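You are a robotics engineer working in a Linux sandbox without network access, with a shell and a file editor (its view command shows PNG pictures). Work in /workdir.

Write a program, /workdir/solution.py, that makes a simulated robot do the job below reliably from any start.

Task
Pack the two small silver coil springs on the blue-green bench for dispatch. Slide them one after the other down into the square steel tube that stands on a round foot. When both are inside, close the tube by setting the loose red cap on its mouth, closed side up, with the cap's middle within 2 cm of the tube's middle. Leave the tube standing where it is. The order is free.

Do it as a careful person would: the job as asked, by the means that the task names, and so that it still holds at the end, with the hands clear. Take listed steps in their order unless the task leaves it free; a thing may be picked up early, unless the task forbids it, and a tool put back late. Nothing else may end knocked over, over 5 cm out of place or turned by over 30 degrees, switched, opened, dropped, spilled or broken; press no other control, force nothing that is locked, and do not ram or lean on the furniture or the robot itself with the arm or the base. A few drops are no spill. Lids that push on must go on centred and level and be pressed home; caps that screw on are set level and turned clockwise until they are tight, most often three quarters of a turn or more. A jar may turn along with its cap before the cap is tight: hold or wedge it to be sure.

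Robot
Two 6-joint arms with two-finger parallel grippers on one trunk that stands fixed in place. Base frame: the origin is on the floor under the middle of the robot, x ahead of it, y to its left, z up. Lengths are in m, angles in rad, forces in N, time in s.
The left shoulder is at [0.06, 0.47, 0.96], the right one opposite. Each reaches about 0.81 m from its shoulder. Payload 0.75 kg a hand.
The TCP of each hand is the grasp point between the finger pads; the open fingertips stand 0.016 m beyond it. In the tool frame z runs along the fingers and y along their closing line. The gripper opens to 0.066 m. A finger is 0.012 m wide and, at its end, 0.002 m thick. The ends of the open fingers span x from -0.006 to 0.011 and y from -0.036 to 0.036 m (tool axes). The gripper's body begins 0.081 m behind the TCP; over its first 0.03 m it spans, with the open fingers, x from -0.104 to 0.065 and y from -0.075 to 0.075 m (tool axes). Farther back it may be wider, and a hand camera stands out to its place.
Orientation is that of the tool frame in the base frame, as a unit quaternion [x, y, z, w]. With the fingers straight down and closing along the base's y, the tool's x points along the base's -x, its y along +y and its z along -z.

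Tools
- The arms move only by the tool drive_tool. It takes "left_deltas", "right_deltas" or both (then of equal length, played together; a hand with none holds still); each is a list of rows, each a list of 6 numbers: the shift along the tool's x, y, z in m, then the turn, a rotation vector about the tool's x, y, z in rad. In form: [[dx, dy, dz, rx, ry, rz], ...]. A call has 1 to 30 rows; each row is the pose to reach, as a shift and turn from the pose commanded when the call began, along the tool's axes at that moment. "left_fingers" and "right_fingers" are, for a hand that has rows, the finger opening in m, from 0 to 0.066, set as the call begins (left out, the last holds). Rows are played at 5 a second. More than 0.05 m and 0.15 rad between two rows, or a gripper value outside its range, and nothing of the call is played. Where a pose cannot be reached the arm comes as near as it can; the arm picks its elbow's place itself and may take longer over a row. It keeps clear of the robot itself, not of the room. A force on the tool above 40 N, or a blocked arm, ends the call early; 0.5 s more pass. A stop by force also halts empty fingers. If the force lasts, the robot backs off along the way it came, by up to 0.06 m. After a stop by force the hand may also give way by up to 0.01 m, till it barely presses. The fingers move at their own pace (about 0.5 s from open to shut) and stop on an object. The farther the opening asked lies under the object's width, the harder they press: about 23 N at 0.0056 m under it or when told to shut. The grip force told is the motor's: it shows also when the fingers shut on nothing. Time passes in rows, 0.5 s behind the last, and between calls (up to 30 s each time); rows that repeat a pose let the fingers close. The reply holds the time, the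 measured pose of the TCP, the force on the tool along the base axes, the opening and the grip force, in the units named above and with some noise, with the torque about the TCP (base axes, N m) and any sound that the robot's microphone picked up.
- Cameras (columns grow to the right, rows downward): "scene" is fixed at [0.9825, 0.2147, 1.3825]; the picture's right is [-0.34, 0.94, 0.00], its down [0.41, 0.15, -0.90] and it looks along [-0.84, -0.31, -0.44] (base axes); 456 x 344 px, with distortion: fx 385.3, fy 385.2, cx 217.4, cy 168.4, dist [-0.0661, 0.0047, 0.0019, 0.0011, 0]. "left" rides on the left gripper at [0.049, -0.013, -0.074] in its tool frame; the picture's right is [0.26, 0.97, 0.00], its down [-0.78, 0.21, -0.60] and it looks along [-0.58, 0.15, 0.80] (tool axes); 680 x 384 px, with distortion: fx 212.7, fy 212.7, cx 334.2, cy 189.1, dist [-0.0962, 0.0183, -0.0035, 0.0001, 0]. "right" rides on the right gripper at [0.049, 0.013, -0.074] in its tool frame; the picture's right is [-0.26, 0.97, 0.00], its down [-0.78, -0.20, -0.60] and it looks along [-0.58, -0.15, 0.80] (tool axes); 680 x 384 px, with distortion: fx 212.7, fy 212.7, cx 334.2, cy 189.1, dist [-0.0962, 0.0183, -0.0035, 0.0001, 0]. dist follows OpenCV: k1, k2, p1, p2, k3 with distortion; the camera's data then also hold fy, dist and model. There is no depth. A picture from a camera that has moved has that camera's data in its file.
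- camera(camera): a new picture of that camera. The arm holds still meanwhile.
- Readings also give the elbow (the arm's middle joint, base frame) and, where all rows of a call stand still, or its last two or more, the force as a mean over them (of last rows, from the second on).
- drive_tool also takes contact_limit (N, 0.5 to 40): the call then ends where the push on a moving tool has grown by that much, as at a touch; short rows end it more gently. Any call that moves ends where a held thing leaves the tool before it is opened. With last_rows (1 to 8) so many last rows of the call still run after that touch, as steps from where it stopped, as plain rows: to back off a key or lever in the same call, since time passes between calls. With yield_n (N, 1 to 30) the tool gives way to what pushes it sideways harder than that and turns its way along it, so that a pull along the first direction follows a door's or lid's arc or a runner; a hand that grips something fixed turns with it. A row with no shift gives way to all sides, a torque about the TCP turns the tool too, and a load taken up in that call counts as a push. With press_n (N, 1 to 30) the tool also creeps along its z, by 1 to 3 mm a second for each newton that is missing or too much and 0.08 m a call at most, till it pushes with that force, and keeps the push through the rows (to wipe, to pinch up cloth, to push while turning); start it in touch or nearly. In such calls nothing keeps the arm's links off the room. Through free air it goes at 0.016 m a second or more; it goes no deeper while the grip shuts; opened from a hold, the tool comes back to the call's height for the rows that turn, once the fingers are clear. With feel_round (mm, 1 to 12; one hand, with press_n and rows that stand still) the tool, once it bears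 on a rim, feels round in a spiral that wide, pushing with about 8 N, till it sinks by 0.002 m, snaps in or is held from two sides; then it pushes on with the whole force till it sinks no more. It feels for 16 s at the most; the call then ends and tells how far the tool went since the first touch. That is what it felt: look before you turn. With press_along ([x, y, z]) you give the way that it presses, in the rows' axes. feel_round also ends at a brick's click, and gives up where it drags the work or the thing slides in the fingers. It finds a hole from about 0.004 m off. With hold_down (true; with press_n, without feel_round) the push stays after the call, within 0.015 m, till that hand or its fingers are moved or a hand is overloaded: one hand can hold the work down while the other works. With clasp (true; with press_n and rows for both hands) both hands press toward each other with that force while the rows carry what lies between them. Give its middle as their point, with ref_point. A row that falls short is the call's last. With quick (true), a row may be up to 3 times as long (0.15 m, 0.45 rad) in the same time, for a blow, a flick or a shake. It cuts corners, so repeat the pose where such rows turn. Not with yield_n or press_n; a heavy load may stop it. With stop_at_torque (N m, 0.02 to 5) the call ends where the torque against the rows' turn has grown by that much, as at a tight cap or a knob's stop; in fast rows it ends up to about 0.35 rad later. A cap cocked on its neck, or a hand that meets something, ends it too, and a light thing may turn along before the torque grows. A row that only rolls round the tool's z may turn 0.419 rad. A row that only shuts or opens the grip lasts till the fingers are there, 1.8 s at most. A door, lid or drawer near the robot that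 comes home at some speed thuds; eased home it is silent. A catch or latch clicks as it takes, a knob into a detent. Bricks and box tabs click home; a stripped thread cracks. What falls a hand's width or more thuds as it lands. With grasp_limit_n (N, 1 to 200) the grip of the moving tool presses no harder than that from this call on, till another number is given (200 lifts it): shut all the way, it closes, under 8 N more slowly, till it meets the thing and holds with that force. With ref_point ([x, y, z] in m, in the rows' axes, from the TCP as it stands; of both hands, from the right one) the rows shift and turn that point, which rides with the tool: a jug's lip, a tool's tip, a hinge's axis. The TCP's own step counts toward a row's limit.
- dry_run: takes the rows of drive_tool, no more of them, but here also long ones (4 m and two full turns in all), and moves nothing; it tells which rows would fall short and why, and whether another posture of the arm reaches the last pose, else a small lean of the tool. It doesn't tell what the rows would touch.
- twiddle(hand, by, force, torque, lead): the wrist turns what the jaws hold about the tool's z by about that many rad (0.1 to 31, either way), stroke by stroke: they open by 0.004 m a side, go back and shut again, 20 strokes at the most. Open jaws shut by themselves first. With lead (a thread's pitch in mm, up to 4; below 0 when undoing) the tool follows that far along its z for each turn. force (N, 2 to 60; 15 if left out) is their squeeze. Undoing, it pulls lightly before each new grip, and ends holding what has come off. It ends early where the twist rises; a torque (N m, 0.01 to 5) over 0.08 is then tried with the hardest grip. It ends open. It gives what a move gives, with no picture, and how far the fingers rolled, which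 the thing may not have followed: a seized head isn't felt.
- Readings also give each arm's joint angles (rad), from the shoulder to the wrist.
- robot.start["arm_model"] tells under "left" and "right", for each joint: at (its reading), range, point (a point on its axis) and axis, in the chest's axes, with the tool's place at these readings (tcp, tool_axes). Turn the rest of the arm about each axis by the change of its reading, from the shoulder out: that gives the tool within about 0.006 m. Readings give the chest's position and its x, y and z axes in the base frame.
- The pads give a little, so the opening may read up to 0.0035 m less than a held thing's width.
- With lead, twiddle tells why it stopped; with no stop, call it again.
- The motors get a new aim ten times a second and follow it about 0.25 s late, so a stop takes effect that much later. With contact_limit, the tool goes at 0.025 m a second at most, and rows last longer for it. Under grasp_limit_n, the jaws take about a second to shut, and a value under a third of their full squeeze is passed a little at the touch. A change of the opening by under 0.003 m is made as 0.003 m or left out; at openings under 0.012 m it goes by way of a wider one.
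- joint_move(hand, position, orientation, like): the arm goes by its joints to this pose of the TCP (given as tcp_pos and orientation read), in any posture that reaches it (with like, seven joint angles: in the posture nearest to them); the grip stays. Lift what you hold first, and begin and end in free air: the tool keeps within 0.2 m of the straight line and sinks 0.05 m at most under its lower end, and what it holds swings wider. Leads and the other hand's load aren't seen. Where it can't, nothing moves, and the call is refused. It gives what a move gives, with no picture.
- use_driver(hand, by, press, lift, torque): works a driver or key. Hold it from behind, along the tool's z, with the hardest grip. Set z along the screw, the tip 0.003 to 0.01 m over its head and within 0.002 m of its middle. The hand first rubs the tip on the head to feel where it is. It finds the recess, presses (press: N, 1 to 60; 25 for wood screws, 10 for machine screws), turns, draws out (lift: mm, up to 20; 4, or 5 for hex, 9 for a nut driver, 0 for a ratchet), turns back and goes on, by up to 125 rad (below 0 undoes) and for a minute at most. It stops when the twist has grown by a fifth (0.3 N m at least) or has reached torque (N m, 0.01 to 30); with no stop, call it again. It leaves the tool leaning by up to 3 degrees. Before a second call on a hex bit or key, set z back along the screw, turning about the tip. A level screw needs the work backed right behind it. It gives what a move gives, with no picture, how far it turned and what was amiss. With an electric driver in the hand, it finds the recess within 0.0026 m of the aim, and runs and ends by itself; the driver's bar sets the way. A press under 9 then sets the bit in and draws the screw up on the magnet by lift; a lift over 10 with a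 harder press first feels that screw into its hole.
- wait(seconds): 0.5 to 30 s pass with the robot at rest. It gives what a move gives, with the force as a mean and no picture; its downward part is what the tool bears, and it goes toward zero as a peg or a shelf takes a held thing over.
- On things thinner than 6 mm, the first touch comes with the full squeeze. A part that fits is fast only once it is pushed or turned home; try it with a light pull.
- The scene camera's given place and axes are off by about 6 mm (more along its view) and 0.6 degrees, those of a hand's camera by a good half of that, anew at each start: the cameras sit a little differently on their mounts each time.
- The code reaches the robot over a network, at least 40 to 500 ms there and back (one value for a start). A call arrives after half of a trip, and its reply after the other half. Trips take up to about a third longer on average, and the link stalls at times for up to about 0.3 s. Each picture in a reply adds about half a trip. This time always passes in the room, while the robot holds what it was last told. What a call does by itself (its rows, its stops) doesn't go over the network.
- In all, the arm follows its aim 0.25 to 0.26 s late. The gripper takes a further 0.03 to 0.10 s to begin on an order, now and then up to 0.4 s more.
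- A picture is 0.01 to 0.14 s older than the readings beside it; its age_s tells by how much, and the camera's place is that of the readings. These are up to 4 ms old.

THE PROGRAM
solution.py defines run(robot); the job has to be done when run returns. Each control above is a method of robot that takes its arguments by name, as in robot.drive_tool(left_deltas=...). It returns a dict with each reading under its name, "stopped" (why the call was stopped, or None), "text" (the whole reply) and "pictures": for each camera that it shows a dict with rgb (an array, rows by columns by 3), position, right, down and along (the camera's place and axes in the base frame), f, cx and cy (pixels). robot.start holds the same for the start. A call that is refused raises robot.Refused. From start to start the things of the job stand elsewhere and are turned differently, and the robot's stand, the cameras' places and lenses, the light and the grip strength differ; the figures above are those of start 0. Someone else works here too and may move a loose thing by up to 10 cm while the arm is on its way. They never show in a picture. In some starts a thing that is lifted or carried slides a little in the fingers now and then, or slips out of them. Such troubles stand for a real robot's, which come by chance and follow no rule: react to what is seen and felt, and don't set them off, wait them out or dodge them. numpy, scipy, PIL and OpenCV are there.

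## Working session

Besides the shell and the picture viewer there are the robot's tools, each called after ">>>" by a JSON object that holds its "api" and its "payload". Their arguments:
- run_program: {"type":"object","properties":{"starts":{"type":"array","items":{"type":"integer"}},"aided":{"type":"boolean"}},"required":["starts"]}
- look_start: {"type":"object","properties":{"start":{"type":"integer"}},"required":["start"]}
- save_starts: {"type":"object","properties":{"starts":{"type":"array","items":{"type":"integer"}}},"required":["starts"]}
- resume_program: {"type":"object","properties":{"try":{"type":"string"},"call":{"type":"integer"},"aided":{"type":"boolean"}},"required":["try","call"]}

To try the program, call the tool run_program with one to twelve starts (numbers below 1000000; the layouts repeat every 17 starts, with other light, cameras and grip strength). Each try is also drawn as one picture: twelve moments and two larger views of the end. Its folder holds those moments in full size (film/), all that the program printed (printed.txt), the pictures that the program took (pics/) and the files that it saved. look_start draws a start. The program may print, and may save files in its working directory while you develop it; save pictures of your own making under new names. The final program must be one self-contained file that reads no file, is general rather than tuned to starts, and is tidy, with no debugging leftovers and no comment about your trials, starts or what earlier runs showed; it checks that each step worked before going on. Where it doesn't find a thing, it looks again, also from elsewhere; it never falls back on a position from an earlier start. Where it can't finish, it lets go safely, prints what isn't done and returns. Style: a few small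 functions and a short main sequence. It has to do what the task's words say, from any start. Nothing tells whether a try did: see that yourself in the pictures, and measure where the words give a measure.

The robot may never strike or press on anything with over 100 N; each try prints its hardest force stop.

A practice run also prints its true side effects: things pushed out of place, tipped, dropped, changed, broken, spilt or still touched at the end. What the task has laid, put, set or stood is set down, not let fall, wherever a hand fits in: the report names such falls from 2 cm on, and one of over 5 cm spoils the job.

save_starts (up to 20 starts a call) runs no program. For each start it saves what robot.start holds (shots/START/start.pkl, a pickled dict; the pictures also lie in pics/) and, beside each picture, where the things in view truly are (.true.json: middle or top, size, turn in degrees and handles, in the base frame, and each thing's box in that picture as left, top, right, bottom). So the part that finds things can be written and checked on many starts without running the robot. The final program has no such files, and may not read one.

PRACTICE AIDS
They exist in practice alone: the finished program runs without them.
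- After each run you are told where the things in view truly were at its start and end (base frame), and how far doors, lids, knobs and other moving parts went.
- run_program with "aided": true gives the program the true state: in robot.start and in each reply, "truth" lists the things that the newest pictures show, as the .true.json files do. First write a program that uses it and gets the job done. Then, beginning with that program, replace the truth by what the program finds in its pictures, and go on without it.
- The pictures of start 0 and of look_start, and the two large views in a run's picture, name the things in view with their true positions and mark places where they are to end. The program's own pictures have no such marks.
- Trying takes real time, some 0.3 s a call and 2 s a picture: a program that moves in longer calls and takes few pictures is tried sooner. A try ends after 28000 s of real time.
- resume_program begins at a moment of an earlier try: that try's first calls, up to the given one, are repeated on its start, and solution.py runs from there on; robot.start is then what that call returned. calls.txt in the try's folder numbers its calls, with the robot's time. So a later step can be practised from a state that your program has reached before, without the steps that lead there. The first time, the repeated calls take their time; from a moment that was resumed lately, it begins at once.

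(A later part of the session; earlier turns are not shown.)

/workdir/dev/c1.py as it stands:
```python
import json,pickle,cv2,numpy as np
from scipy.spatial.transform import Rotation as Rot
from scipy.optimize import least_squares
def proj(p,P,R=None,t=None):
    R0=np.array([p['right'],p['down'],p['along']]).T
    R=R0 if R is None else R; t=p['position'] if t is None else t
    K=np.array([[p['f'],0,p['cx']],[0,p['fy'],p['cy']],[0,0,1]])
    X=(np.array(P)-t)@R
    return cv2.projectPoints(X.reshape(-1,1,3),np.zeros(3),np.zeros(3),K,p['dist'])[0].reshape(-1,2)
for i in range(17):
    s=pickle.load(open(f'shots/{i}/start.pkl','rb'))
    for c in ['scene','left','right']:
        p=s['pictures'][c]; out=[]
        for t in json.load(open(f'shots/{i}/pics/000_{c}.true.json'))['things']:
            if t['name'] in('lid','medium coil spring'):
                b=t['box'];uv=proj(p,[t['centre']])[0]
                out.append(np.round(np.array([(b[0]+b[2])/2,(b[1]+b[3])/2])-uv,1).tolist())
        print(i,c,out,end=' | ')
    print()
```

View /tmp/a.png

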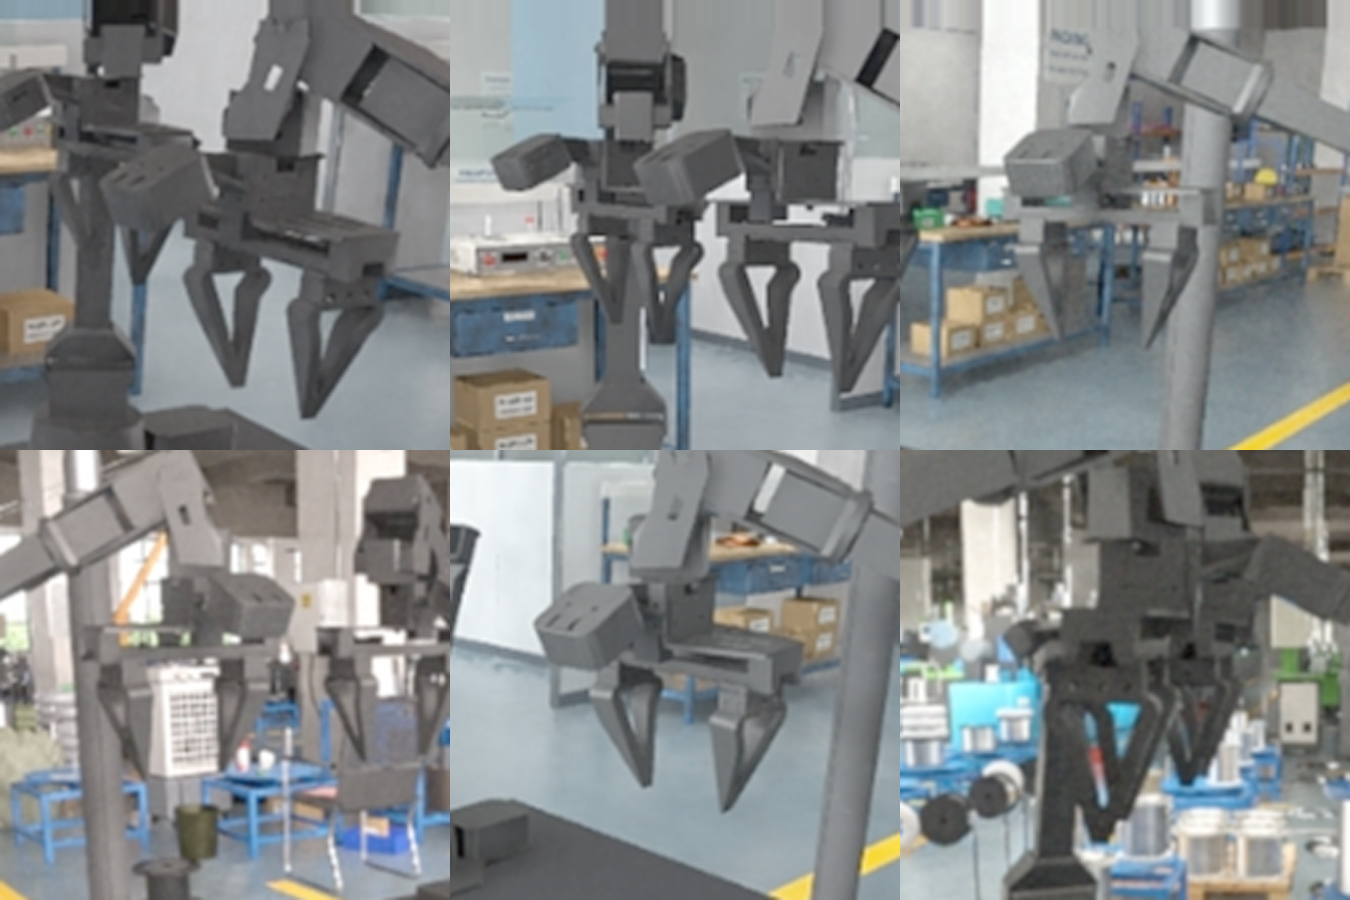

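```bash
cd /workdir; sed -i "s/if t\['name'\] in('lid','medium coil spring'):/if t['name'] in('lid','medium coil spring') and 'box' in t:/" dev/c1.py; python3 dev/c1.py; cat shots/0/pics/000_left.true.json
```

```text
0 scene [[1.9, -0.6], [1.4, -2.2], [1.4, -0.9]] | 0 left [[4.0, 1.2], [5.5, -0.6]] | 0 right [[8.1, 1.2]] | 
1 scene [[1.4, 2.8], [2.0, 2.6], [1.0, 2.7]] | 1 left [[11.1, -9.6], [11.5, -0.2], [11.2, -7.2]] | 1 right [[-5.7, -2.3]] | 
2 scene [[4.4, -3.9], [5.1, -5.1], [4.9, -4.0]] | 2 left [[17.0, 3.8], [16.5, 0.2]] | 2 right [[-10.3, 10.7], [-12.4, 3.8]] | 
3 scene [[-4.2, -1.6], [-4.7, -1.0], [-4.8, -1.2]] | 3 left [[-4.5, -8.8], [3.7, -2.2], [-4.3, -14.0]] | 3 right [[-12.9, 15.1], [-8.9, 7.3], [-6.4, 0.1]] | 
4 scene [[2.5, -0.9], [2.9, -0.4], [2.1, -0.2]] | 4 left [[4.5, 5.8], [6.2, 6.9], [5.8, 6.0]] | 4 right [[-0.1, -1.1], [-4.3, -0.8]] | 
5 scene [[-1.4, -0.6], [-1.1, -0.3], [-1.2, 0.3]] | 5 left [[0.2, -2.6], [2.1, -2.7]] | 5 right [[-4.4, -5.1], [-5.1, -5.1]] | 
6 scene [[1.5, 1.3], [1.1, 0.4], [1.5, 1.5]] | 6 left [[-4.2, 11.5], [-2.9, 10.1], [-1.5, 9.7]] | 6 right [] | 
7 scene [[2.0, 2.9], [-0.2, 3.2], [1.8, 3.5]] | 7 left [[-7.9, -2.9], [-9.7, -5.2], [-8.4, -4.5]] | 7 right [[5.5, 4.6]] | 
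8 scene [[-2.0, 0.3], [-2.2, -0.0], [-1.8, 0.4]] | 8 left [[2.9, 2.3]] | 8 right [[-2.6, -0.3]] | 
9 scene [[3.2, -4.8], [3.2, -5.7], [3.2, -4.3]] | 9 left [[4.7, 12.0], [4.4, 10.6]] | 9 right [[-9.7, -20.4], [-7.7, -14.1]] | 
10 scene [[-2.1, 0.8], [-0.2, 1.1], [-1.0, 1.1]] | 10 left [[2.5, 8.4], [10.8, 8.5], [3.9, 5.2]] | 10 right [[-1.3, 12.2], [-3.6, 8.9]] | 
11 scene [[2.7, 2.9], [2.2, -0.0], [2.3, 1.6]] | 11 left [[-7.4, -1.0], [-9.0, -7.5]] | 11 right [[-1.8, 2.3], [-4.4, -1.5]] | 
12 scene [[-0.0, -2.1], [0.7, -1.5], [0.1, -1.1]] | 12 left [[-0.4, 1.8], [-0.3, -1.8]] | 12 right [[-13.1, -2.1], [-4.1, -1.6]] | 
13 scene [[8.4, -5.5], [8.9, -4.6], [8.6, -6.6]] | 13 left [[-3.6, -22.0], [-6.4, -18.5], [-7.2, -21.7]] | 13 right [[-9.0, 16.3], [-12.0, 8.6], [-12.1, 8.7]] | 
14 scene [[2.3, -1.6], [2.7, -3.4], [2.9, -1.6]] | 14 left [[-4.8, -10.0], [-6.8, -10.9]] | 14 right [[-13.5, 6.6], [-10.8, 1.9], [-17.9, 4.6]] | 
15 scene [[1.3, 0.0], [1.2, -0.5], [0.4, 0.5]] | 15 left [[-0.9, 2.5], [-0.8, -0.6]] | 15 right [[-8.1, 13.6], [-13.9, 19.9]] | 
16 scene [[3.7, -1.4], [2.5, -0.8], [3.1, -0.6]] | 16 left [[4.1, -5.8]] | 16 right [[-0.9, -6.3], [3.7, -2.1]] | 
{"time_s": 0.0, "things": [{"name": "medium coil spring", "centre": [0.465, 0.117, 0.87], "size": [0.028, 0.028, 0.04], "yaw": -85.0, "tilt": 0, "foot_top_z": [0.85, 0.89], "box": [294, 172, 310, 193]}, {"name": "rod pot", "centre": [0.365, -0.013, 0.91], "size": [0.09, 0.09, 0.12], "yaw": -165.0, "tilt": 0, "foot_top_z": [0.85, 0.97], "box": [196, 92, 268, 134]}, {"name": "medium coil spring", "centre": [0.545, -0.079, 0.87], "size": [0.028, 0.028, 0.04], "yaw": 84.0, "tilt": 0, "foot_top_z": [0.85, 0.89]}, {"name": "lid", "centre": [0.48, 0.04, 0.861], "size": [0.04, 0.04, 0.022], "yaw": 0.0, "tilt": 0, "foot_top_z":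 [0.85, 0.872], "box": [256, 166, 277, 187]}, {"name": "empty small spool", "centre": [0.505, 0.23, 0.9], "size": [0.1, 0.1, 0.1], "yaw": -134.0, "tilt": 0, "foot_top_z": [0.85, 0.95], "box": [326, 183, 376, 249]}]}
```

```bash
cd /workdir; cat > dev/base.py <<'E'
import numpy as np, cv2, pickle, time
from scipy.spatial.transform import Rotation as Rot
np.set_printoptions(precision=4, suppress=True, linewidth=160)
LOG=[]
def tool_rot(yaw, pitch, flip):
    """yaw: heading of the fingers, pitch from straight down, flip: camera on the upper side"""
    R = Rot.from_euler('z', yaw)*Rot.from_euler('y', np.pi-pitch)
    return R*Rot.from_euler('z', np.pi) if flip else R
class Arm:
    def __init__(s, robot, side):
        s.r=robot; s.side=side; s.take(robot.start)
        s.cp, s.cR = s.p.copy(), s.R
    def take(s, rep):
        s.rep=rep; s.p=np.array(rep[s.side+'_tcp_pos']); s.R=Rot.from_quat(rep[s.side+'_orientation'])
        s.q=np.array(rep[s.side+'_joint angles']); s.f=np.array(rep[s.side+'_force']); s.gap=rep[s.side+'_finger_gap']
    def cmd(s, p, R, step=0.04, turn=0.13, hold=0, fingers=None, rv=None, **kw):
        d=s.cR.inv().apply(np.array(p)-s.cp); w=(s.cR.inv()*R).as_rotvec() if rv is None else rv
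        n=int(max(1,np.ceil(np.linalg.norm(d)/step),np.ceil(np.linalg.norm(w)/turn)))
        rows=[list(np.r_[d,w]*k/n) for k in range(1,n+1)]+[list(np.r_[d,w])]*hold
        a={s.side+'_deltas':rows}
        if fingers is not None: a[s.side+'_fingers']=fingers
        rep=s.r.drive_tool(**a,**kw); s.take(rep); s.cp,s.cR=np.array(p),R
        return rep
    def show(s, tag=''):
        print(tag,s.side,'t',s.rep['t'],'err mm',(1000*(s.p-s.cp)).round(1),'deg',np.degrees((s.R*s.cR.inv()).as_rotvec()).round(1),'F',s.f,'gap',s.gap,'q',s.q,s.rep['stopped'],list(s.rep.get('pictures',{})))
def snap(robot, cam, tag):
    rep=robot.camera(camera=cam); LOG.append((tag,cam,rep)); return rep
def dump():
    pickle.dump(LOG,open('log.pkl','wb'))
def things(rep,name): return [t for t in rep['truth'] if t['name']==name]
E
cat > dev/e1.py <<'E'
def run(robot):
    print(type(robot.start['truth']), str(robot.start['truth'])[:600])
    L=Arm(robot,'left'); Rr=Arm(robot,'right')
    sp=np.array([0.465,0.117,0.88]); tube=np.array([0.365,-0.013,0.97])
    yaw=np.radians(-25)
    R=tool_rot(yaw,np.radians(40),False)
    L.cmd(sp+[0,0,0.2],R); L.show('A high'); print(L.rep['text']); snap(robot,'left','A_high')
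    L.cmd(sp+[0,0,0.1],R); L.show('A mid'); snap(robot,'left','A_mid')
    L.cmd(sp+[0,0,0.05],R); L.show('A low'); snap(robot,'left','A_low'); snap(robot,'scene','A_low')
    for d in [[.002,0,0]]*4+[[-.002,0,0]]*5+[[0,.002,0]]*4+[[0,-.002,0]]*5+[[0,0,.002]]*5+[[0,0,-.002]]*5:
        p0=L.p.copy(); L.cmd(L.cp+d,R); L.show(str(d)+str(((L.p-p0)*1000).round(1)))
    L.cmd(sp+[0,0,0.2],R)
    yaw=np.radians(-20)
    R=tool_rot(yaw,np.radians(35),True)
    for sgn in (1,-1):
        print(robot.dry_run(left_deltas=[[0,0,0,0,0,sgn*3.1]])['text'])
    rep=robot.joint_move(hand='left',position=list(sp+[0,0,0.2]),orientation=list(R.as_quat())); L.take(rep); L.cp,L.cR=sp+[0,0,0.2],R
    L.show('B high'); snap(robot,'left','B_high'); snap(robot,'right','B_high')
    L.cmd(sp+[0,0,0.1],R); L.show('B mid'); snap(robot,'left','B_mid')
    L.cmd(sp+[0,0,0.05],R); L.show('B low'); snap(robot,'left','B_low'); snap(robot,'scene','B_low')
    L.cmd(sp+[0,0,0.2],R)
    L.cmd(tube+[0.0,0,0.1],R); L.show('B tube'); snap(robot,'left','B_tube')
    L.cmd(tube+[0.0,0,0.04],R); L.show('B tube'); snap(robot,'left','B_tube2')
    dump()
E
cat dev/base.py dev/e1.py > solution.py
```

```text
(no output)
```

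>>> {"api": "run_program", "payload": {"starts": [0], "aided": true}}

```text
start 0: the program ran to its end; ended at 46 s after 51 calls; force stops 0; side effects: none; picture: runs/002_start0/film.png
truly, at the start (base frame, m): medium coil spring middle [0.465, 0.117, 0.87], turned -85.0 degrees; rod pot middle [0.365, -0.013, 0.91], turned -165.0 degrees; medium coil spring middle [0.545, -0.079, 0.87], turned 84.0 degrees; lid middle [0.48, 0.04, 0.861], turned 0.0 degrees; empty small spool middle [0.505, 0.23, 0.9], turned -134.0 degrees
truly, at the end (base frame, m): medium coil spring middle [0.465, 0.117, 0.87], turned -85.0 degrees; rod pot middle [0.365, -0.013, 0.91], turned -165.0 degrees; medium coil spring middle [0.545, -0.079, 0.87], turned 84.0 degrees; lid middle [0.48, 0.04, 0.861], turned 0.0 degrees; empty small spool middle [0.505, 0.23, 0.9], turned -134.0 degrees; empty small spool middle [0.62, 0.23, 0.9], turned -167.0 degrees
truly, parts that move: hand winder reset button slides from 0 (shut) to 4 (open) mm: -0 at the start, -0 to -0 on the way, -0 at the end; hand winder crank handle turns from 0 (shut) to 360 (open) degrees: 0 at the start, 0 to 0 on the way, 0 at the end; hand winder supply pin turns from 0 (shut) to 360 (open) degrees: 0 at the start, 0 to 0 on the way, 0 at the end; hand winder take-up pin turns from 0 (shut) to 360 (open) degrees: 0 at the start, 0 to 0 on the way, 0 at the end; setter bench shims drawer slides from 0 (shut) to 392 (open) mm: 0 at the start, 0 to 0 on the way, 0 at the end
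[-1.8  2.  -8.8] deg [0.5 0.9 0. ] F [-5.7  6.1 -5.8] gap 0.066 q [ 0.808  0.326  0.     1.747 -0.522  0.478  0.764] None []
[0, 0, 0.002][-0.1 -0.2  0.2] left t 25.2 err mm [ -1.9   1.8 -10.6] deg [ 0.6  1.  -0.1] F [-3.3  4.1 -5.4] gap 0.066 q [ 0.808  0.326  0.     1.745 -0.517  0.48   0.757] None []
[0, 0, 0.002][-0.1  0.3  0.3] left t 26.1 err mm [ -2.    2.1 -12.3] deg [ 0.8  1.1 -0.1] F [-5.1  4.  -6.5] gap 0.066 q [ 0.808  0.326  0.     1.744 -0.513  0.485  0.752] None []
[0, 0, 0.002][ 0.6 -0.6  1.7] left t 27.0 err mm [ -1.4   1.5 -12.6] deg [ 0.8  1.2 -0.1] F [-3.2  3.8 -6.6] gap 0.066 q [ 0.808  0.326  0.     1.735 -0.503  0.496  0.742] None []
[0, 0, -0.002][ 0.2 -0.4  0.8] left t 27.9 err mm [-1.2  1.1 -9.8] deg [ 0.8  1.1 -0.1] F [ 0.1 -0.1 -3.1] gap 0.066 q [ 0.808  0.326  0.     1.733 -0.503  0.496  0.742] None []
[0, 0, -0.002][0.4 0.  0.5] left t 28.9 err mm [-0.8  1.1 -7.3] deg [ 0.8  0.9 -0.1] F [ 1.2 -1.5 -1.3] gap 0.066 q [ 0.808  0.326  0.     1.733 -0.506  0.496  0.744] None []
[0, 0, -0.002][ 0.6 -0.7  0.9] left t 29.8 err mm [-0.2  0.4 -4.4] deg [ 0.5  0.6 -0.1] F [ 4.2 -6.7  1.8] gap 0.066 q [ 0.808  0.325  0.     1.733 -0.511  0.489  0.749] None []
[0, 0, -0.002][ 0.5 -0.3  0.3] left t 30.7 err mm [ 0.3  0.1 -2.1] deg [ 0.2  0.4 -0. ] F [ 6.5 -8.   3.1] gap 0.066 q [ 0.808  0.325  0.     1.735 -0.518  0.483  0.757] None []
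[0, 0, -0.002][ 0.4 -0.3  0.7] left t 31.6 err mm [ 0.7 -0.2  0.6] deg [ 0.1  0.3 -0.1] F [ 5.2 -5.8  3.5] gap 0.066 q [ 0.808  0.325  0.     1.735 -0.524  0.48   0.763] None []
every row is in reach
left hand would fall short: row 1 (row 1: joint 6 at its end (1 is at the shoulder); short by 0.002 m and 0.489 rad; another posture of the arm reaches the last pose)
B high left t 36.7 err mm [-0.2  1.7 -7.5] deg [0.5 0.7 0.3] F [-11.9  12.4  -7.2] gap 0.066 q [ 0.81   0.257  0.     1.306 -0.3    1.056 -2.597] None []
B mid left t 38.6 err mm [ 0.2  0.3 -2.3] deg [0.4 0.4 0.2] F [ 1.7 -2.2  6.1] gap 0.066 q [ 0.812  0.304  0.     1.557 -0.379  0.77  -2.473] None []
B low left t 40.0 err mm [-0.3  1.1 -1.7] deg [0.4 0.4 0.1] F [ 2.2 -1.8  7.2] gap 0.066 q [ 0.812  0.36   0.     1.648 -0.449  0.634 -2.382] None []
B tube left t 44.1 err mm [ 2.7  3.3 -9.8] deg [ 1.   0.7 -0. ] F [-8.4 21.3 -8.1] gap 0.066 q [ 1.143  0.466  0.     1.025 -0.442  1.246 -2.299] None []
B tube left t 45.5 err mm [ 0.9  1.3 -3.9] deg [0.5 0.5 0.2] F [ 1.8 -3.2  6.2] gap 0.066 q [ 1.148  0.469  0.     1.199 -0.482  1.086 -2.196] None []
```

```bash
cd /workdir; ls runs/002_start0 runs/002_start0/pics; cut -c1-150 runs/002_start0/printed.txt | head -60 | sed 's/gap 0.066 q.*//'
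```

```text
runs/002_start0:
calls.txt
film
film.png
log.pkl
pics
printed.txt
solution.py

runs/002_start0/pics:
000_left.json
000_left.png
000_right.json
000_right.png
000_scene.json
000_scene.png
002_left.json
002_left.png
004_left.json
004_left.png
007_left.json
007_left.png
008_scene.json
008_scene.png
046_left.json
046_left.png
047_right.json
047_right.png
050_left.json
050_left.png
052_left.json
052_left.png
053_scene.json
053_scene.png
056_left.json
056_left.png
058_left.json
058_left.png
<class 'list'> [{'name': 'medium coil spring', 'centre': [0.465, 0.117, 0.87], 'size': [0.028, 0.028, 0.04], 'yaw': -85.0, 'tilt': 0, 'foot_top_z': [0
A high left t 2.0 err mm [-2.3  1.2  7.8] deg [-0.6  0.3  0.1] F [ 2.3 -1.1  6.4] 
t: 2.0
left_tcp_pos: [0.4627, 0.1182, 1.0878]
left_orientation: [0.201, 0.918, -0.079, 0.333]
left_force: [2.3, -1.1, 6.4]
left_wrist_torque: [0.16, 0.33, 0.12]
left_finger_gap: 0.066
left_grip_force: 0.2
left_joint angles: [0.801, 0.18, 0.0, 1.403, -0.283, 0.911, 0.468]
left_elbow: [0.138, 0.389, 1.2439]
right_tcp_pos: [0.2619, -0.1252, 1.1566]
right_orientation: [0.0, 1.0, -0.005, 0.0]
right_force: [1.1, -0.9, -0.1]
right_wrist_torque: [0.03, 0.07, 0.04]
right_finger_gap: 0.066
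right_grip_force: 0.0
right_joint angles: [1.044, 0.227, 0.0, 0.942, -0.005, 1.983, 1.04]
right_elbow: [0.1228, -0.362, 1.239]
left joints allow a turn about the tool's z of: [3.491, -2.443]
chest position: [-0.0001, 0.0001, 0.96]
chest axes: [[1.0, 0.0, 0.0], [0.0, 1.0, 0.0], [0.0, 0.0, 1.0]]
A mid left t 3.7 err mm [ 2.5 -1.8  7.3] deg [-0.5 -0.1  0. ] F [ 1.6 -1.3  6.5] 
A low left t 5.1 err mm [ 0.8 -0.6  9.6] deg [-0.4 -0.3  0.3] F [ 2.6 -2.1  7.3] 
[0.002, 0, 0][-0.4 -0.3 -2.4] left t 6.7 err mm [-1.6 -0.9  7.2] deg [-0.4 -0.2  0. ] F [-1.3 -0.2  4.6] 
[0.002, 0, 0][ 0.3  0.4 -3.9] left t 7.6 err mm [-3.3 -0.5  3.3] deg [-0.1  0.1 -0.1] F [-8.2  6.7  2.4] 
[0.002, 0, 0][ 2.   1.7 -1.5] left t 8.5 err mm [-3.3  1.2  1.8] deg [ 0.2  0.3 -0. ] F [-12.    9.2   1.2] 
[0.002, 0, 0][ 1.7 -0.6  0.5] left t 9.4 err mm [-3.6  0.6  2.3] deg [ 0.1  0.3 -0.1] F [-11.3  10.    1.4] 
[-0.002, 0, 0][ 1.1 -0.3 -0.5] left t 10.3 err mm [-0.5  0.3  1.8] deg [0.  0.2 0. ] F [-1.8  2.9  3.4] 
[-0.002, 0, 0][0.3 0.2 0. ] left t 11.2 err mm [1.8 0.5 1.8] deg [-0.   0.1  0.2] F [ 5.  -3.9  4.5] 
[-0.002, 0, 0][-2.2  0.6 -2.4] left t 12.1 err mm [ 1.6  1.1 -0.6] deg [0.1 0.2 0.2] F [ 6.3 -5.5  2.6] 
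[-0.002, 0, 0][-1.  -0.6 -0.8] left t 13.1 err mm [ 2.6  0.5 -1.4] deg [0.1 0.2 0.1] F [ 7.1 -5.1  3.5] 
[-0.002, 0, 0][-2.9  0.2 -2.4] left t 14.0 err mm [ 1.7  0.7 -3.8] deg [0.3 0.7 0.1] F [ 8.8 -7.1  0.8] 
[0, 0.002, 0][-0.7  0.6 -1.4] left t 14.9 err mm [ 1.  -0.7 -5.2] deg [0.4 0.7 0. ] F [ 8.9 -9.2  0.3] 
[0, 0.002, 0][-1.9  1.8 -3.4] left t 15.8 err mm [-0.9 -0.9 -8.6] deg [ 0.7  1.1 -0. ] F [ 10.2 -11.7  -1.9] 
[0, 0.002, 0][-0.9  1.5 -2. ] left t 16.8 err mm [ -1.8  -1.4 -10.6] deg [ 0.8  1.2 -0. ] F [  9.8 -13.5  -2.8] 
[0, 0.002, 0][ 0.2  1.9 -1.8] left t 17.8 err mm [ -1.6  -1.5 -12.4] deg [ 0.8  1.3 -0. ] F [ 11.3 -12.9  -2. ] 
[0, -0.002, 0][0.  0.1 0.1] left t 18.7 err mm [ -1.6   0.6 -12.3] deg [ 0.8  1.3 -0. ] F [ 6.7 -7.3 -4. ] 
[0, -0.002, 0][0.2 0.1 0.4] left t 19.6 err mm [ -1.4   2.7 -11.9] deg [ 0.8  1.2 -0. ] F [ 1.1 -0.1 -4.2] 
[0, -0.002, 0][ 0.4 -0.3  0.4] left t 20.5 err mm [ -1.    4.4 -11.5] deg [ 0.7  1.1 -0. ] F [-2.9  5.4 -5.4] 
[0, -0.002, 0][-1.1 -3.2  2.5] left t 21.4 err mm [-2.1  3.2 -9. ] deg [ 0.6  1.  -0.1] F [-3.3  7.  -4.6] 
[0, -0.002, 0][ 0.1 -2.7  2.6] left t 22.4 err mm [-2.   2.5 -6.4] deg [0.4 0.8 0. ] F [-4.8  8.  -4. ] 
[0, 0, 0.002][0.2 0.  0.7] left t 23.3 err mm [-1.8  2.5 -7.7] deg [0.5 0.7 0.1] F [-4.7  6.8 -5.3] 
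[0, 0, 0.002][ 0.  -0.5  0.9] left t 24.2 err mm [-1.8  2.  -8.8] deg [0.5 0.9 0. ] F [-5.7  6.1 -5.8] 
[0, 0, 0.002][-0.1 -0.2  0.2] left t 25.2 err mm [ -1.9   1.8 -10.6] deg [ 0.6  1.  -0.1] F [-3.3  4.1 -5.4] 
[0, 0, 0.002][-0.1  0.3  0.3] left t 26.1 err mm [ -2.    2.1 -12.3] deg [ 0.8  1.1 -0.1] F [-5.1  4.  -6.5] 
[0, 0, 0.002][ 0.6 -0.6  1.7] left t 27.0 err mm [ -1.4   1.5 -12.6] deg [ 0.8  1.2 -0.1] F [-3.2  3.8 -6.6] 
[0, 0, -0.002][ 0.2 -0.4  0.8] left t 27.9 err mm [-1.2  1.1 -9.8] deg [ 0.8  1.1 -0.1] F [ 0.1 -0.1 -3.1] 
[0, 0, -0.002][0.4 0.  0.5] left t 28.9 err mm [-0.8  1.1 -7.3] deg [ 0.8  0.9 -0.1] F [ 1.2 -1.5 -1.3] 
[0, 0, -0.002][ 0.6 -0.7  0.9] left t 29.8 err mm [-0.2  0.4 -4.4] deg [ 0.5  0.6 -0.1] F [ 4.2 -6.7  1.8] 
[0, 0, -0.002][ 0.5 -0.3  0.3] left t 30.7 err mm [ 0.3  0.1 -2.1] deg [ 0.2  0.4 -0. ] F [ 6.5 -8.   3.1] 
[0, 0, -0.002][ 0.4 -0.3  0.7] left t 31.6 err mm [ 0.7 -0.2  0.6] deg [ 0.1  0.3 -0.1] F [ 5.2 -5.8  3.5] 
every row is in reach
left hand would fall short: row 1 (row 1: joint 6 at its end (1 is at the shoulder); short by 0.002 m and 0.489 rad; another posture of the arm reache
B high left t 36.7 err mm [-0.2  1.7 -7.5] deg [0.5 0.7 0.3] F [-11.9  12.4  -7.2] 
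B mid left t 38.6 err mm [ 0.2  0.3 -2.3] deg [0.4 0.4 0.2] F [ 1.7 -2.2  6.1] 
B low left t 40.0 err mm [-0.3  1.1 -1.7] deg [0.4 0.4 0.1] F [ 2.2 -1.8  7.2] 
B tube left t 44.1 err mm [ 2.7  3.3 -9.8] deg [ 1.   0.7 -0. ] F [-8.4 21.3 -8.1] 
B tube left t 45.5 err mm [ 0.9  1.3 -3.9] deg [0.5 0.5 0.2] F [ 1.8 -3.2  6.2] 
```

```bash
cd /workdir; cat > dev/mont.py <<'E'
import sys,pickle,cv2,numpy as np
def montage(ims,cols,path='/tmp/a.png',size=None):
    h=max(i.shape[0] for i in ims);w=max(i.shape[1] for i in ims)
    ims=[np.pad(i,((0,h-i.shape[0]),(0,w-i.shape[1]),(0,0))) for i in ims]
    while len(ims)%cols: ims.append(ims[0]*0)
    m=np.vstack([np.hstack(ims[k:k+cols]) for k in range(0,len(ims),cols)])
    if size: m=cv2.resize(m,None,fx=size,fy=size,interpolation=cv2.INTER_AREA)
    cv2.imwrite(path,m)
def lab(im,t):
    im=np.ascontiguousarray(im); cv2.putText(im,str(t),(4,14),0,0.5,(0,255,255),1); return im
if __name__=='__main__':
    log=pickle.load(open(sys.argv[1]+'/log.pkl','rb'))
    sel=eval(sys.argv[2]) if len(sys.argv)>2 else range(len(log))
    montage([lab(log[i][2]['pictures'][log[i][1]]['rgb'][:,:,::-1],f'{i} {log[i][0]}') for i in sel],int(sys.argv[3]) if len(sys.argv)>3 else 2)
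E
python3 dev/mont.py runs/002_start0 "[0,1,2,4,6,7,9,10]"
```

```text
(no output)
```

View /tmp/a.png

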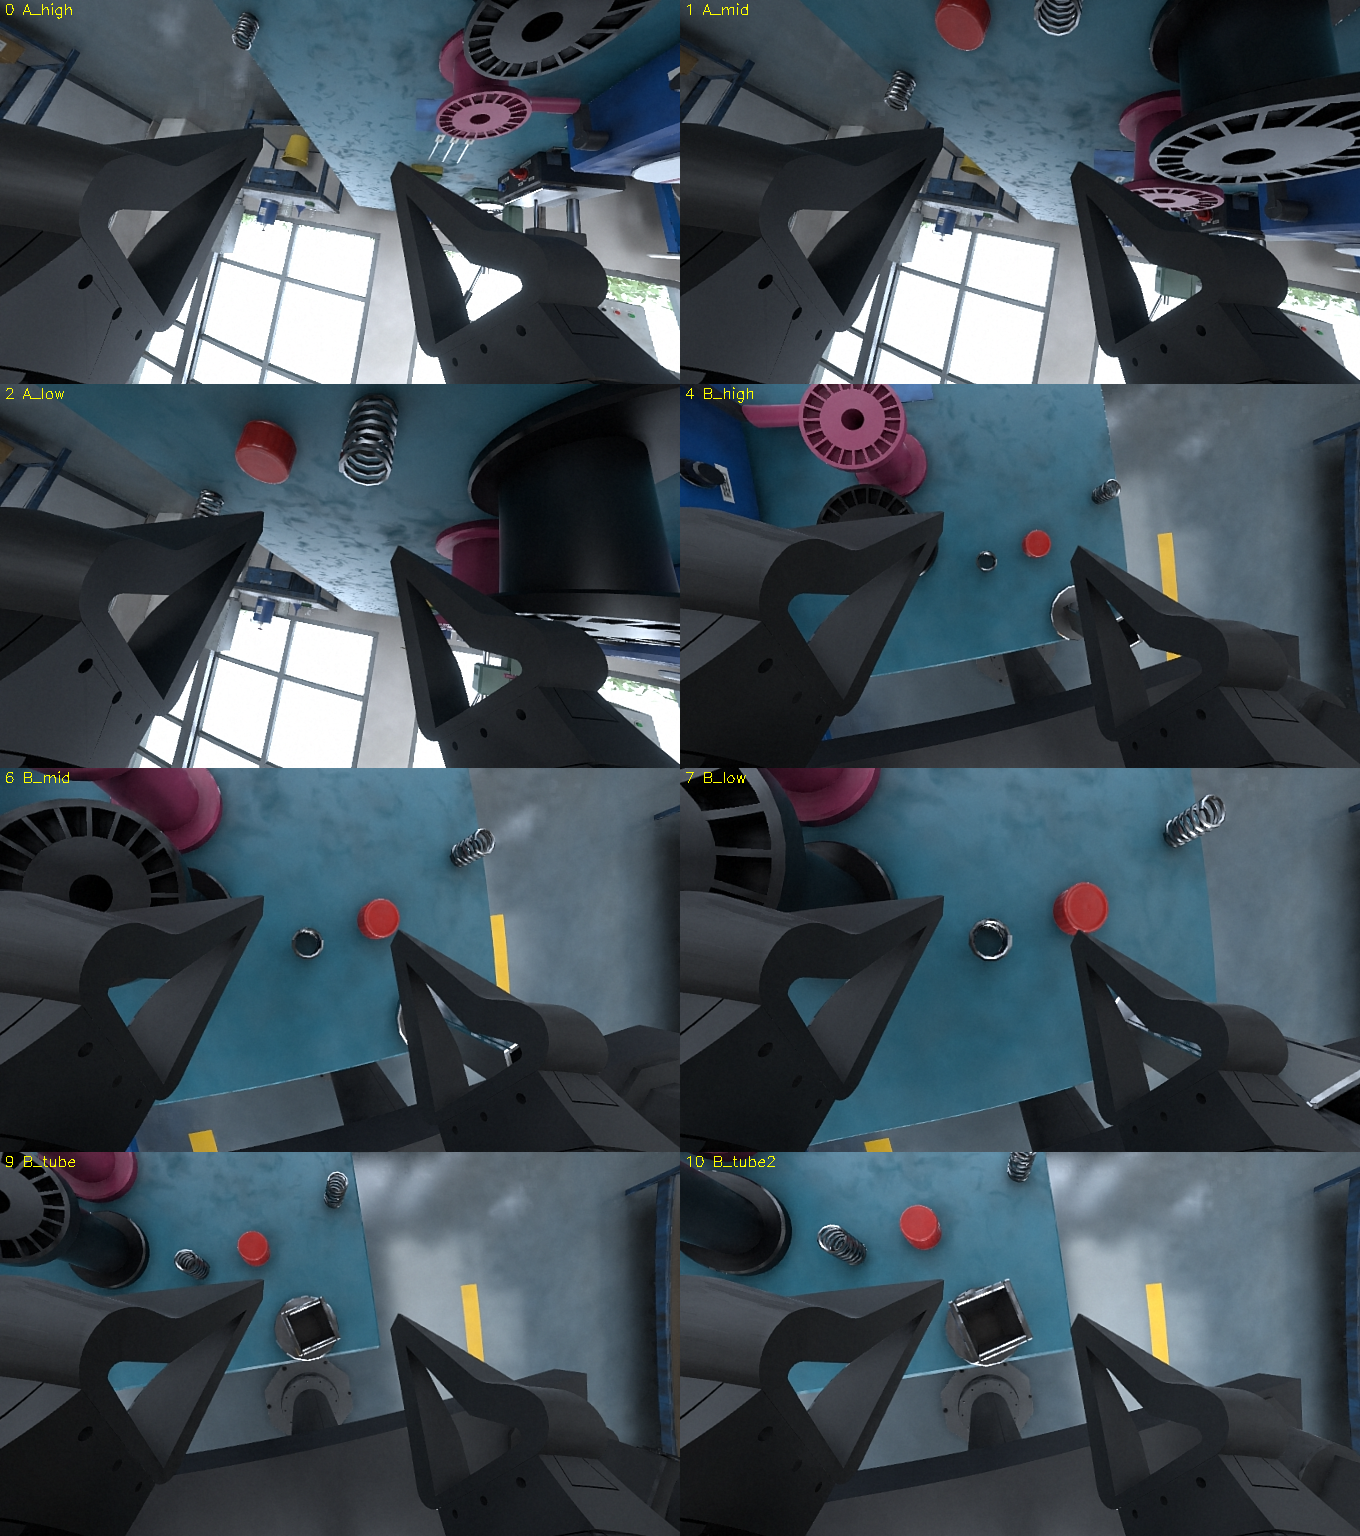

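```bash
cd /workdir; cat >> dev/base.py <<'E'
UP,FORE,HAND,KINK=0.3059,0.30,0.1997,np.arctan2(0.06,0.3)
def shoulder(side): return np.array([0.06,0.47 if side=='left' else -0.47,0.96])
def fk(side,q):
    H=Rot.from_euler('z',q[0])
    F=H*Rot.from_euler('y',q[1]+q[2]); R=F*Rot.from_euler('ZYZ',q[3:])
    e=shoulder(side)+(H*Rot.from_euler('y',q[1]+KINK)).apply([0,0,UP])
    return e+F.apply([0,0,FORE])+R.apply([0,0,HAND]),R
def ik(side,p,R):
    w=p-R.apply([0,0,HAND])-shoulder(side); d=np.linalg.norm(w)
    if d>UP+FORE: return None
    h=np.arctan2(w[1],w[0]); lean=np.arctan2(np.hypot(w[0],w[1]),w[2])
    a=np.arccos((UP**2+d*d-FORE**2)/(2*UP*d)); b=np.arccos((FORE**2+d*d-UP**2)/(2*FORE*d))
    q1=lean-a-KINK; q2=lean+b-q1
    return np.r_[h,q1,q2,(Rot.from_euler('ZY',[h,q1+q2]).inv()*R).as_euler('ZYZ')]
E
cat > dev/e2.py <<'E'
def run(robot):
    out=[]
    for side,p,yaw in (('left',[0.45,0.10,1.02],-25),('right',[0.40,-0.08,1.03],30)):
        A=Arm(robot,side); home=(A.p.copy(),A.R)
        R=tool_rot(np.radians(yaw),np.radians(35),True); p=np.array(p)
        rep=robot.joint_move(hand=side,position=list(p+[0,0,0.08]),orientation=list(R.as_quat())); A.take(rep); A.cp,A.cR=p+[0,0,0.08],R
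        A.cmd(p,R); q0=ik(side,p,R); print(side,q0,A.q,ik(side,A.p,A.R))
        for j,amp in enumerate([0.04,0.05,0.05,0.08,0.08,0.08]):
            for k,u in enumerate([1,0.75,0.5,0.25,0,-0.25,-0.5,-0.75,-1,-1,-0.5,0,0.5,1,1,0]):
                q=q0.copy(); q[j]+=u*amp*(-1 if j in(1,2) else 1)
                A.cmd(*fk(side,q)); out.append((side,j,q,ik(side,A.p,A.R),A.q,A.f,A.rep['t']))
                if j<6 and k in(4,11) : snap(robot,side,f'{side}{j}_{k}')
        rep=robot.joint_move(hand=side,position=list(home[0]),orientation=[0,1,0,0])
    pickle.dump(out,open('hyst.pkl','wb')); dump()
E
cat dev/base.py dev/e2.py > solution.py
```

```text
(no output)
```

>>> {"api": "run_program", "payload": {"starts": [3,7,13], "aided": true}}

```text
start 3: the program ran to its end; ended at 177 s after 222 calls; force stops 0; side effects: none; picture: runs/003_start3/film.png
truly, at the start (base frame, m): medium coil spring middle [0.332, 0.101, 0.87], turned 29.0 degrees; rod pot middle [0.364, -0.104, 0.91], turned 158.0 degrees; medium coil spring middle [0.587, -0.037, 0.87], turned 121.0 degrees; lid middle [0.43, -0.01, 0.861], turned 0.0 degrees; empty small spool middle [0.455, 0.18, 0.9], turned -134.0 degrees; empty small spool middle [0.57, 0.18, 0.9], turned -167.0 degrees; small wire spool middle [0.42, 0.455, 1.027], turned 102.0 degrees; hand winder supply pin middle [0.42, 0.455, 0.963], turned to 0.0 degrees (shut 0.0, open 360.0); hand winder reset button middle [0.55, 0.355, 0.91], slid to -0.0 (shut 0.0, open 0.004)
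truly, at the end (base frame, m): medium coil spring middle [0.332, 0.101, 0.87], turned 29.0 degrees; rod pot middle [0.364, -0.104, 0.91], turned 158.0 degrees; medium coil spring middle [0.587, -0.037, 0.87], turned 121.0 degrees; lid middle [0.43, -0.01, 0.861], turned 0.0 degrees; empty small spool middle [0.455, 0.18, 0.9], turned -134.0 degrees; empty small spool middle [0.57, 0.18, 0.9], turned -167.0 degrees; small wire spool middle [0.42, 0.455, 1.027], turned 102.0 degrees; hand winder supply pin middle [0.42, 0.455, 0.963], turned to 0.0 degrees (shut 0.0, open 360.0); hand winder reset button middle [0.55, 0.355, 0.91], slid to -0.0 (shut 0.0, open 0.004)
truly, parts that move: hand winder supply pin turns from 0 (shut) to 360 (open) degrees: 0 at the start, 0 to 0 on the way, 0 at the end; hand winder reset button slides from 0 (shut) to 4 (open) mm: -0 at the start, -0 to -0 on the way, -0 at the end; hand winder crank handle turns from 0 (shut) to 360 (open) degrees: 0 at the start, 0 to 0 on the way, 0 at the end; hand winder take-up pin turns from 0 (shut) to 360 (open) degrees: 0 at the start, 0 to 0 on the way, 0 at the end; setter bench shims drawer slides from 0 (shut) to 392 (open) mm: 0 at the start, 0 to 0 on the way, 0 at the end
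left [-0.8436  0.2592  1.4824  0.3066  0.8523  2.5965] [ 0.846  0.29   0.     1.48  -0.304  0.862 -2.595] [-0.8461  0.2877  1.4821  0.306   0.8621  2.5933]
right [ 0.9443  0.1877  1.5503 -0.3143  0.8599 -2.5812] [ 0.941  0.199  0.     1.534 -0.304  0.874 -2.594] [ 0.9411  0.1963  1.5377 -0.3032  0.8732 -2.5935]

start 7: the program ran to its end; ended at 212 s after 222 calls; force stops 0; side effects: none; picture: runs/003_start7/film.png
truly, at the start (base frame, m): medium coil spring middle [0.504, 0.144, 0.87], turned -109.0 degrees; rod pot middle [0.436, -0.024, 0.91], turned -13.0 degrees; medium coil spring middle [0.609, 0.012, 0.87], turned -114.0 degrees; lid middle [0.53, 0.09, 0.861], turned 0.0 degrees; empty small spool middle [0.555, 0.28, 0.9], turned -134.0 degrees
truly, at the end (base frame, m): medium coil spring middle [0.504, 0.144, 0.87], turned -109.0 degrees; rod pot middle [0.436, -0.024, 0.91], turned -13.0 degrees; medium coil spring middle [0.609, 0.012, 0.87], turned -114.0 degrees; lid middle [0.53, 0.09, 0.861], turned 0.0 degrees; empty small spool middle [0.555, 0.28, 0.9], turned -134.0 degrees
truly, parts that move: hand winder reset button slides from 0 (shut) to 4 (open) mm: -0 at the start, -0 to -0 on the way, -0 at the end; hand winder crank handle turns from 0 (shut) to 360 (open) degrees: 0 at the start, 0 to 0 on the way, 0 at the end; hand winder supply pin turns from 0 (shut) to 360 (open) degrees: 0 at the start, 0 to 0 on the way, 0 at the end
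left [-0.8436  0.2592  1.4824  0.3066  0.8523  2.5965] [ 0.846  0.264  0.     1.48  -0.302  0.859 -2.595] [-0.8448  0.2632  1.4806  0.2989  0.8597  2.5959]
right [ 0.9443  0.1877  1.5503 -0.3143  0.8599 -2.5812] [ 0.944  0.216  0.     1.548 -0.307  0.866 -2.587] [ 0.9444  0.2161  1.5481 -0.3066  0.8676 -2.5869]

start 13: the program ran to its end; ended at 169 s after 222 calls; force stops 0; side effects: none; picture: runs/003_start13/film.png
truly, at the start (base frame, m): medium coil spring middle [0.294, 0.061, 0.87], turned 131.0 degrees; rod pot middle [0.358, -0.119, 0.91], turned -104.0 degrees; medium coil spring middle [0.504, -0.006, 0.87], turned 114.0 degrees; lid middle [0.43, -0.01, 0.861], turned 0.0 degrees; empty small spool middle [0.455, 0.18, 0.9], turned -134.0 degrees; empty small spool middle [0.57, 0.18, 0.9], turned -167.0 degrees; small wire spool middle [0.42, 0.455, 1.027], turned 102.0 degrees; hand winder supply pin middle [0.42, 0.455, 0.963], turned to 0.0 degrees (shut 0.0, open 360.0)
truly, at the end (base frame, m): medium coil spring middle [0.294, 0.061, 0.87], turned 131.0 degrees; rod pot middle [0.358, -0.119, 0.91], turned -104.0 degrees; medium coil spring middle [0.504, -0.006, 0.87], turned 114.0 degrees; lid middle [0.43, -0.01, 0.861], turned 0.0 degrees; empty small spool middle [0.455, 0.18, 0.9], turned -134.0 degrees; empty small spool middle [0.57, 0.18, 0.9], turned -167.0 degrees; small wire spool middle [0.42, 0.455, 1.027], turned 102.0 degrees
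truly, parts that move: hand winder supply pin turns from 0 (shut) to 360 (open) degrees: 0 at the start, 0 to 0 on the way, 0 at the end; hand winder crank handle turns from 0 (shut) to 360 (open) degrees: 0 at the start, 0 to 0 on the way, 0 at the end; hand winder take-up pin turns from 0 (shut) to 360 (open) degrees: 0 at the start, 0 to 0 on the way, 0 at the end; setter bench shims drawer slides from 0 (shut) to 392 (open) mm: 0 at the start, 0 to 0 on the way, 0 at the end
left [-0.8436  0.2592  1.4824  0.3066  0.8523  2.5965] [ 0.845  0.288  0.     1.47  -0.295  0.864 -2.608] [-0.8441  0.2882  1.4674  0.2944  0.8674  2.6078]
right [ 0.9443  0.1877  1.5503 -0.3143  0.8599 -2.5812] [ 0.944  0.209  0.     1.539 -0.302  0.871 -2.594] [ 0.9445  0.2079  1.5414 -0.3035  0.8705 -2.5912]
```

```bash
cd /workdir; python3 -c "import matplotlib; print(matplotlib.__version__)"; python3 -c "
import pickle,numpy as np
np.set_printoptions(precision=0,suppress=True,linewidth=200)
for st in (3,7,13):
    o=pickle.load(open(f'runs/003_start{st}/hyst.pkl','rb'))
    for side in ('left','right'):
        for j in range(6):
            r=[x for x in o if x[0]==side and x[1]==j]
            if st==3 or j<3: print(st,side[0],j,' '.join('%4.0f'%(1000*(x[3][j]-x[2][j])) for x in r))
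"
```

```text
3 l 0   -4    1    1   -1    1    1    1    2    2    2   -7   -0   -2   -4   -3    3
3 l 1   41   26   14    1    1    0   -2    4    4    3   28   44   50   47   48    4
3 l 2   14   -1   -2   -0    0   -3    3    0   -2    1   18   14   11   14   15   -3
3 l 3  -16   -2    7   -1    2   -2   -2   -5    3    4   -3  -12   -6  -13  -11   -2
3 l 4  -11    8    9   12    3    4   15    5   10   10   -5   -2   -3    2    3   15
3 l 5  -12    7    8   -0    3   -1   -2   -5   -6   -7   -2  -11   -6  -18   -6   -5
3 r 0   -4    1    3    4    4    3    3    3    4    4   -3   -2   -2    0    0    6
3 r 1   47   33   21    8    5    5    1    2   -1    5   29   33   34   38   38    2
3 r 2   16    1    0   -3   -5   -1   -2    4    6    8   20   18   13   15   14   -0
3 r 3   -2    3    6    8    6    7   -4    3    2   -4   -3   -8   -4   -7   -5    8
3 r 4  -13    3    9    6   -1    7    4    3   10    3  -10   -7   -7   -3   -1    2
3 r 5   -6   12    4   -1    3    2   -1    9    9    6   -2   -6    1  -14  -12    4
7 l 0   -7    3    3    3    6    4    1    5    6    6    1    0   -1   -5   -4    3
7 l 1   38   24   11    4    7    9    9   11    7    8   33   46   47   42   41    8
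7 l 2    6   -5   -4   -6   -2   -4   -3   -3   -1    0   12   17   17   14   10   -4
7 r 0   -6    2    2    1   -1    2    1    4    2    2   -5   -7   -5   -6   -6    3
7 r 1   42   28   16    6   -1    3    4    0    3    5   30   39   38   37   37   -8
7 r 2   23    9    7    3    4    4    3    7    4    5   16   18   22   19   18    3
13 l 0   -5    3    3    2    1    2    3    3    3    3    2   -1   -0   -4   -3    5
13 l 1   43   29   17    4    4    2    3    3    8    9   33   46   44   48   48    5
13 l 2    8   -7   -9   -6   -6   -2   -2    2    1    2   18   16   10   15   14   -8
13 r 0   -4    2    3    1    2    5    2    6    1    0   -5   -6   -6   -2   -0    6
13 r 1   30   17    4   -3   -4    1    4    5    0    1   27   39   40   41   41    6
13 r 2    3   -9   -9  -10   -8   -6   -9   -4   -7   -6    9   15   23   16   13    2Traceback (most recent call last):
  File "<string>", line 1, in <module>
    import matplotlib; print(matplotlib.__version__)
    ^^^^^^^^^^^^^^^^^
ModuleNotFoundError: No module named 'matplotlib'
```

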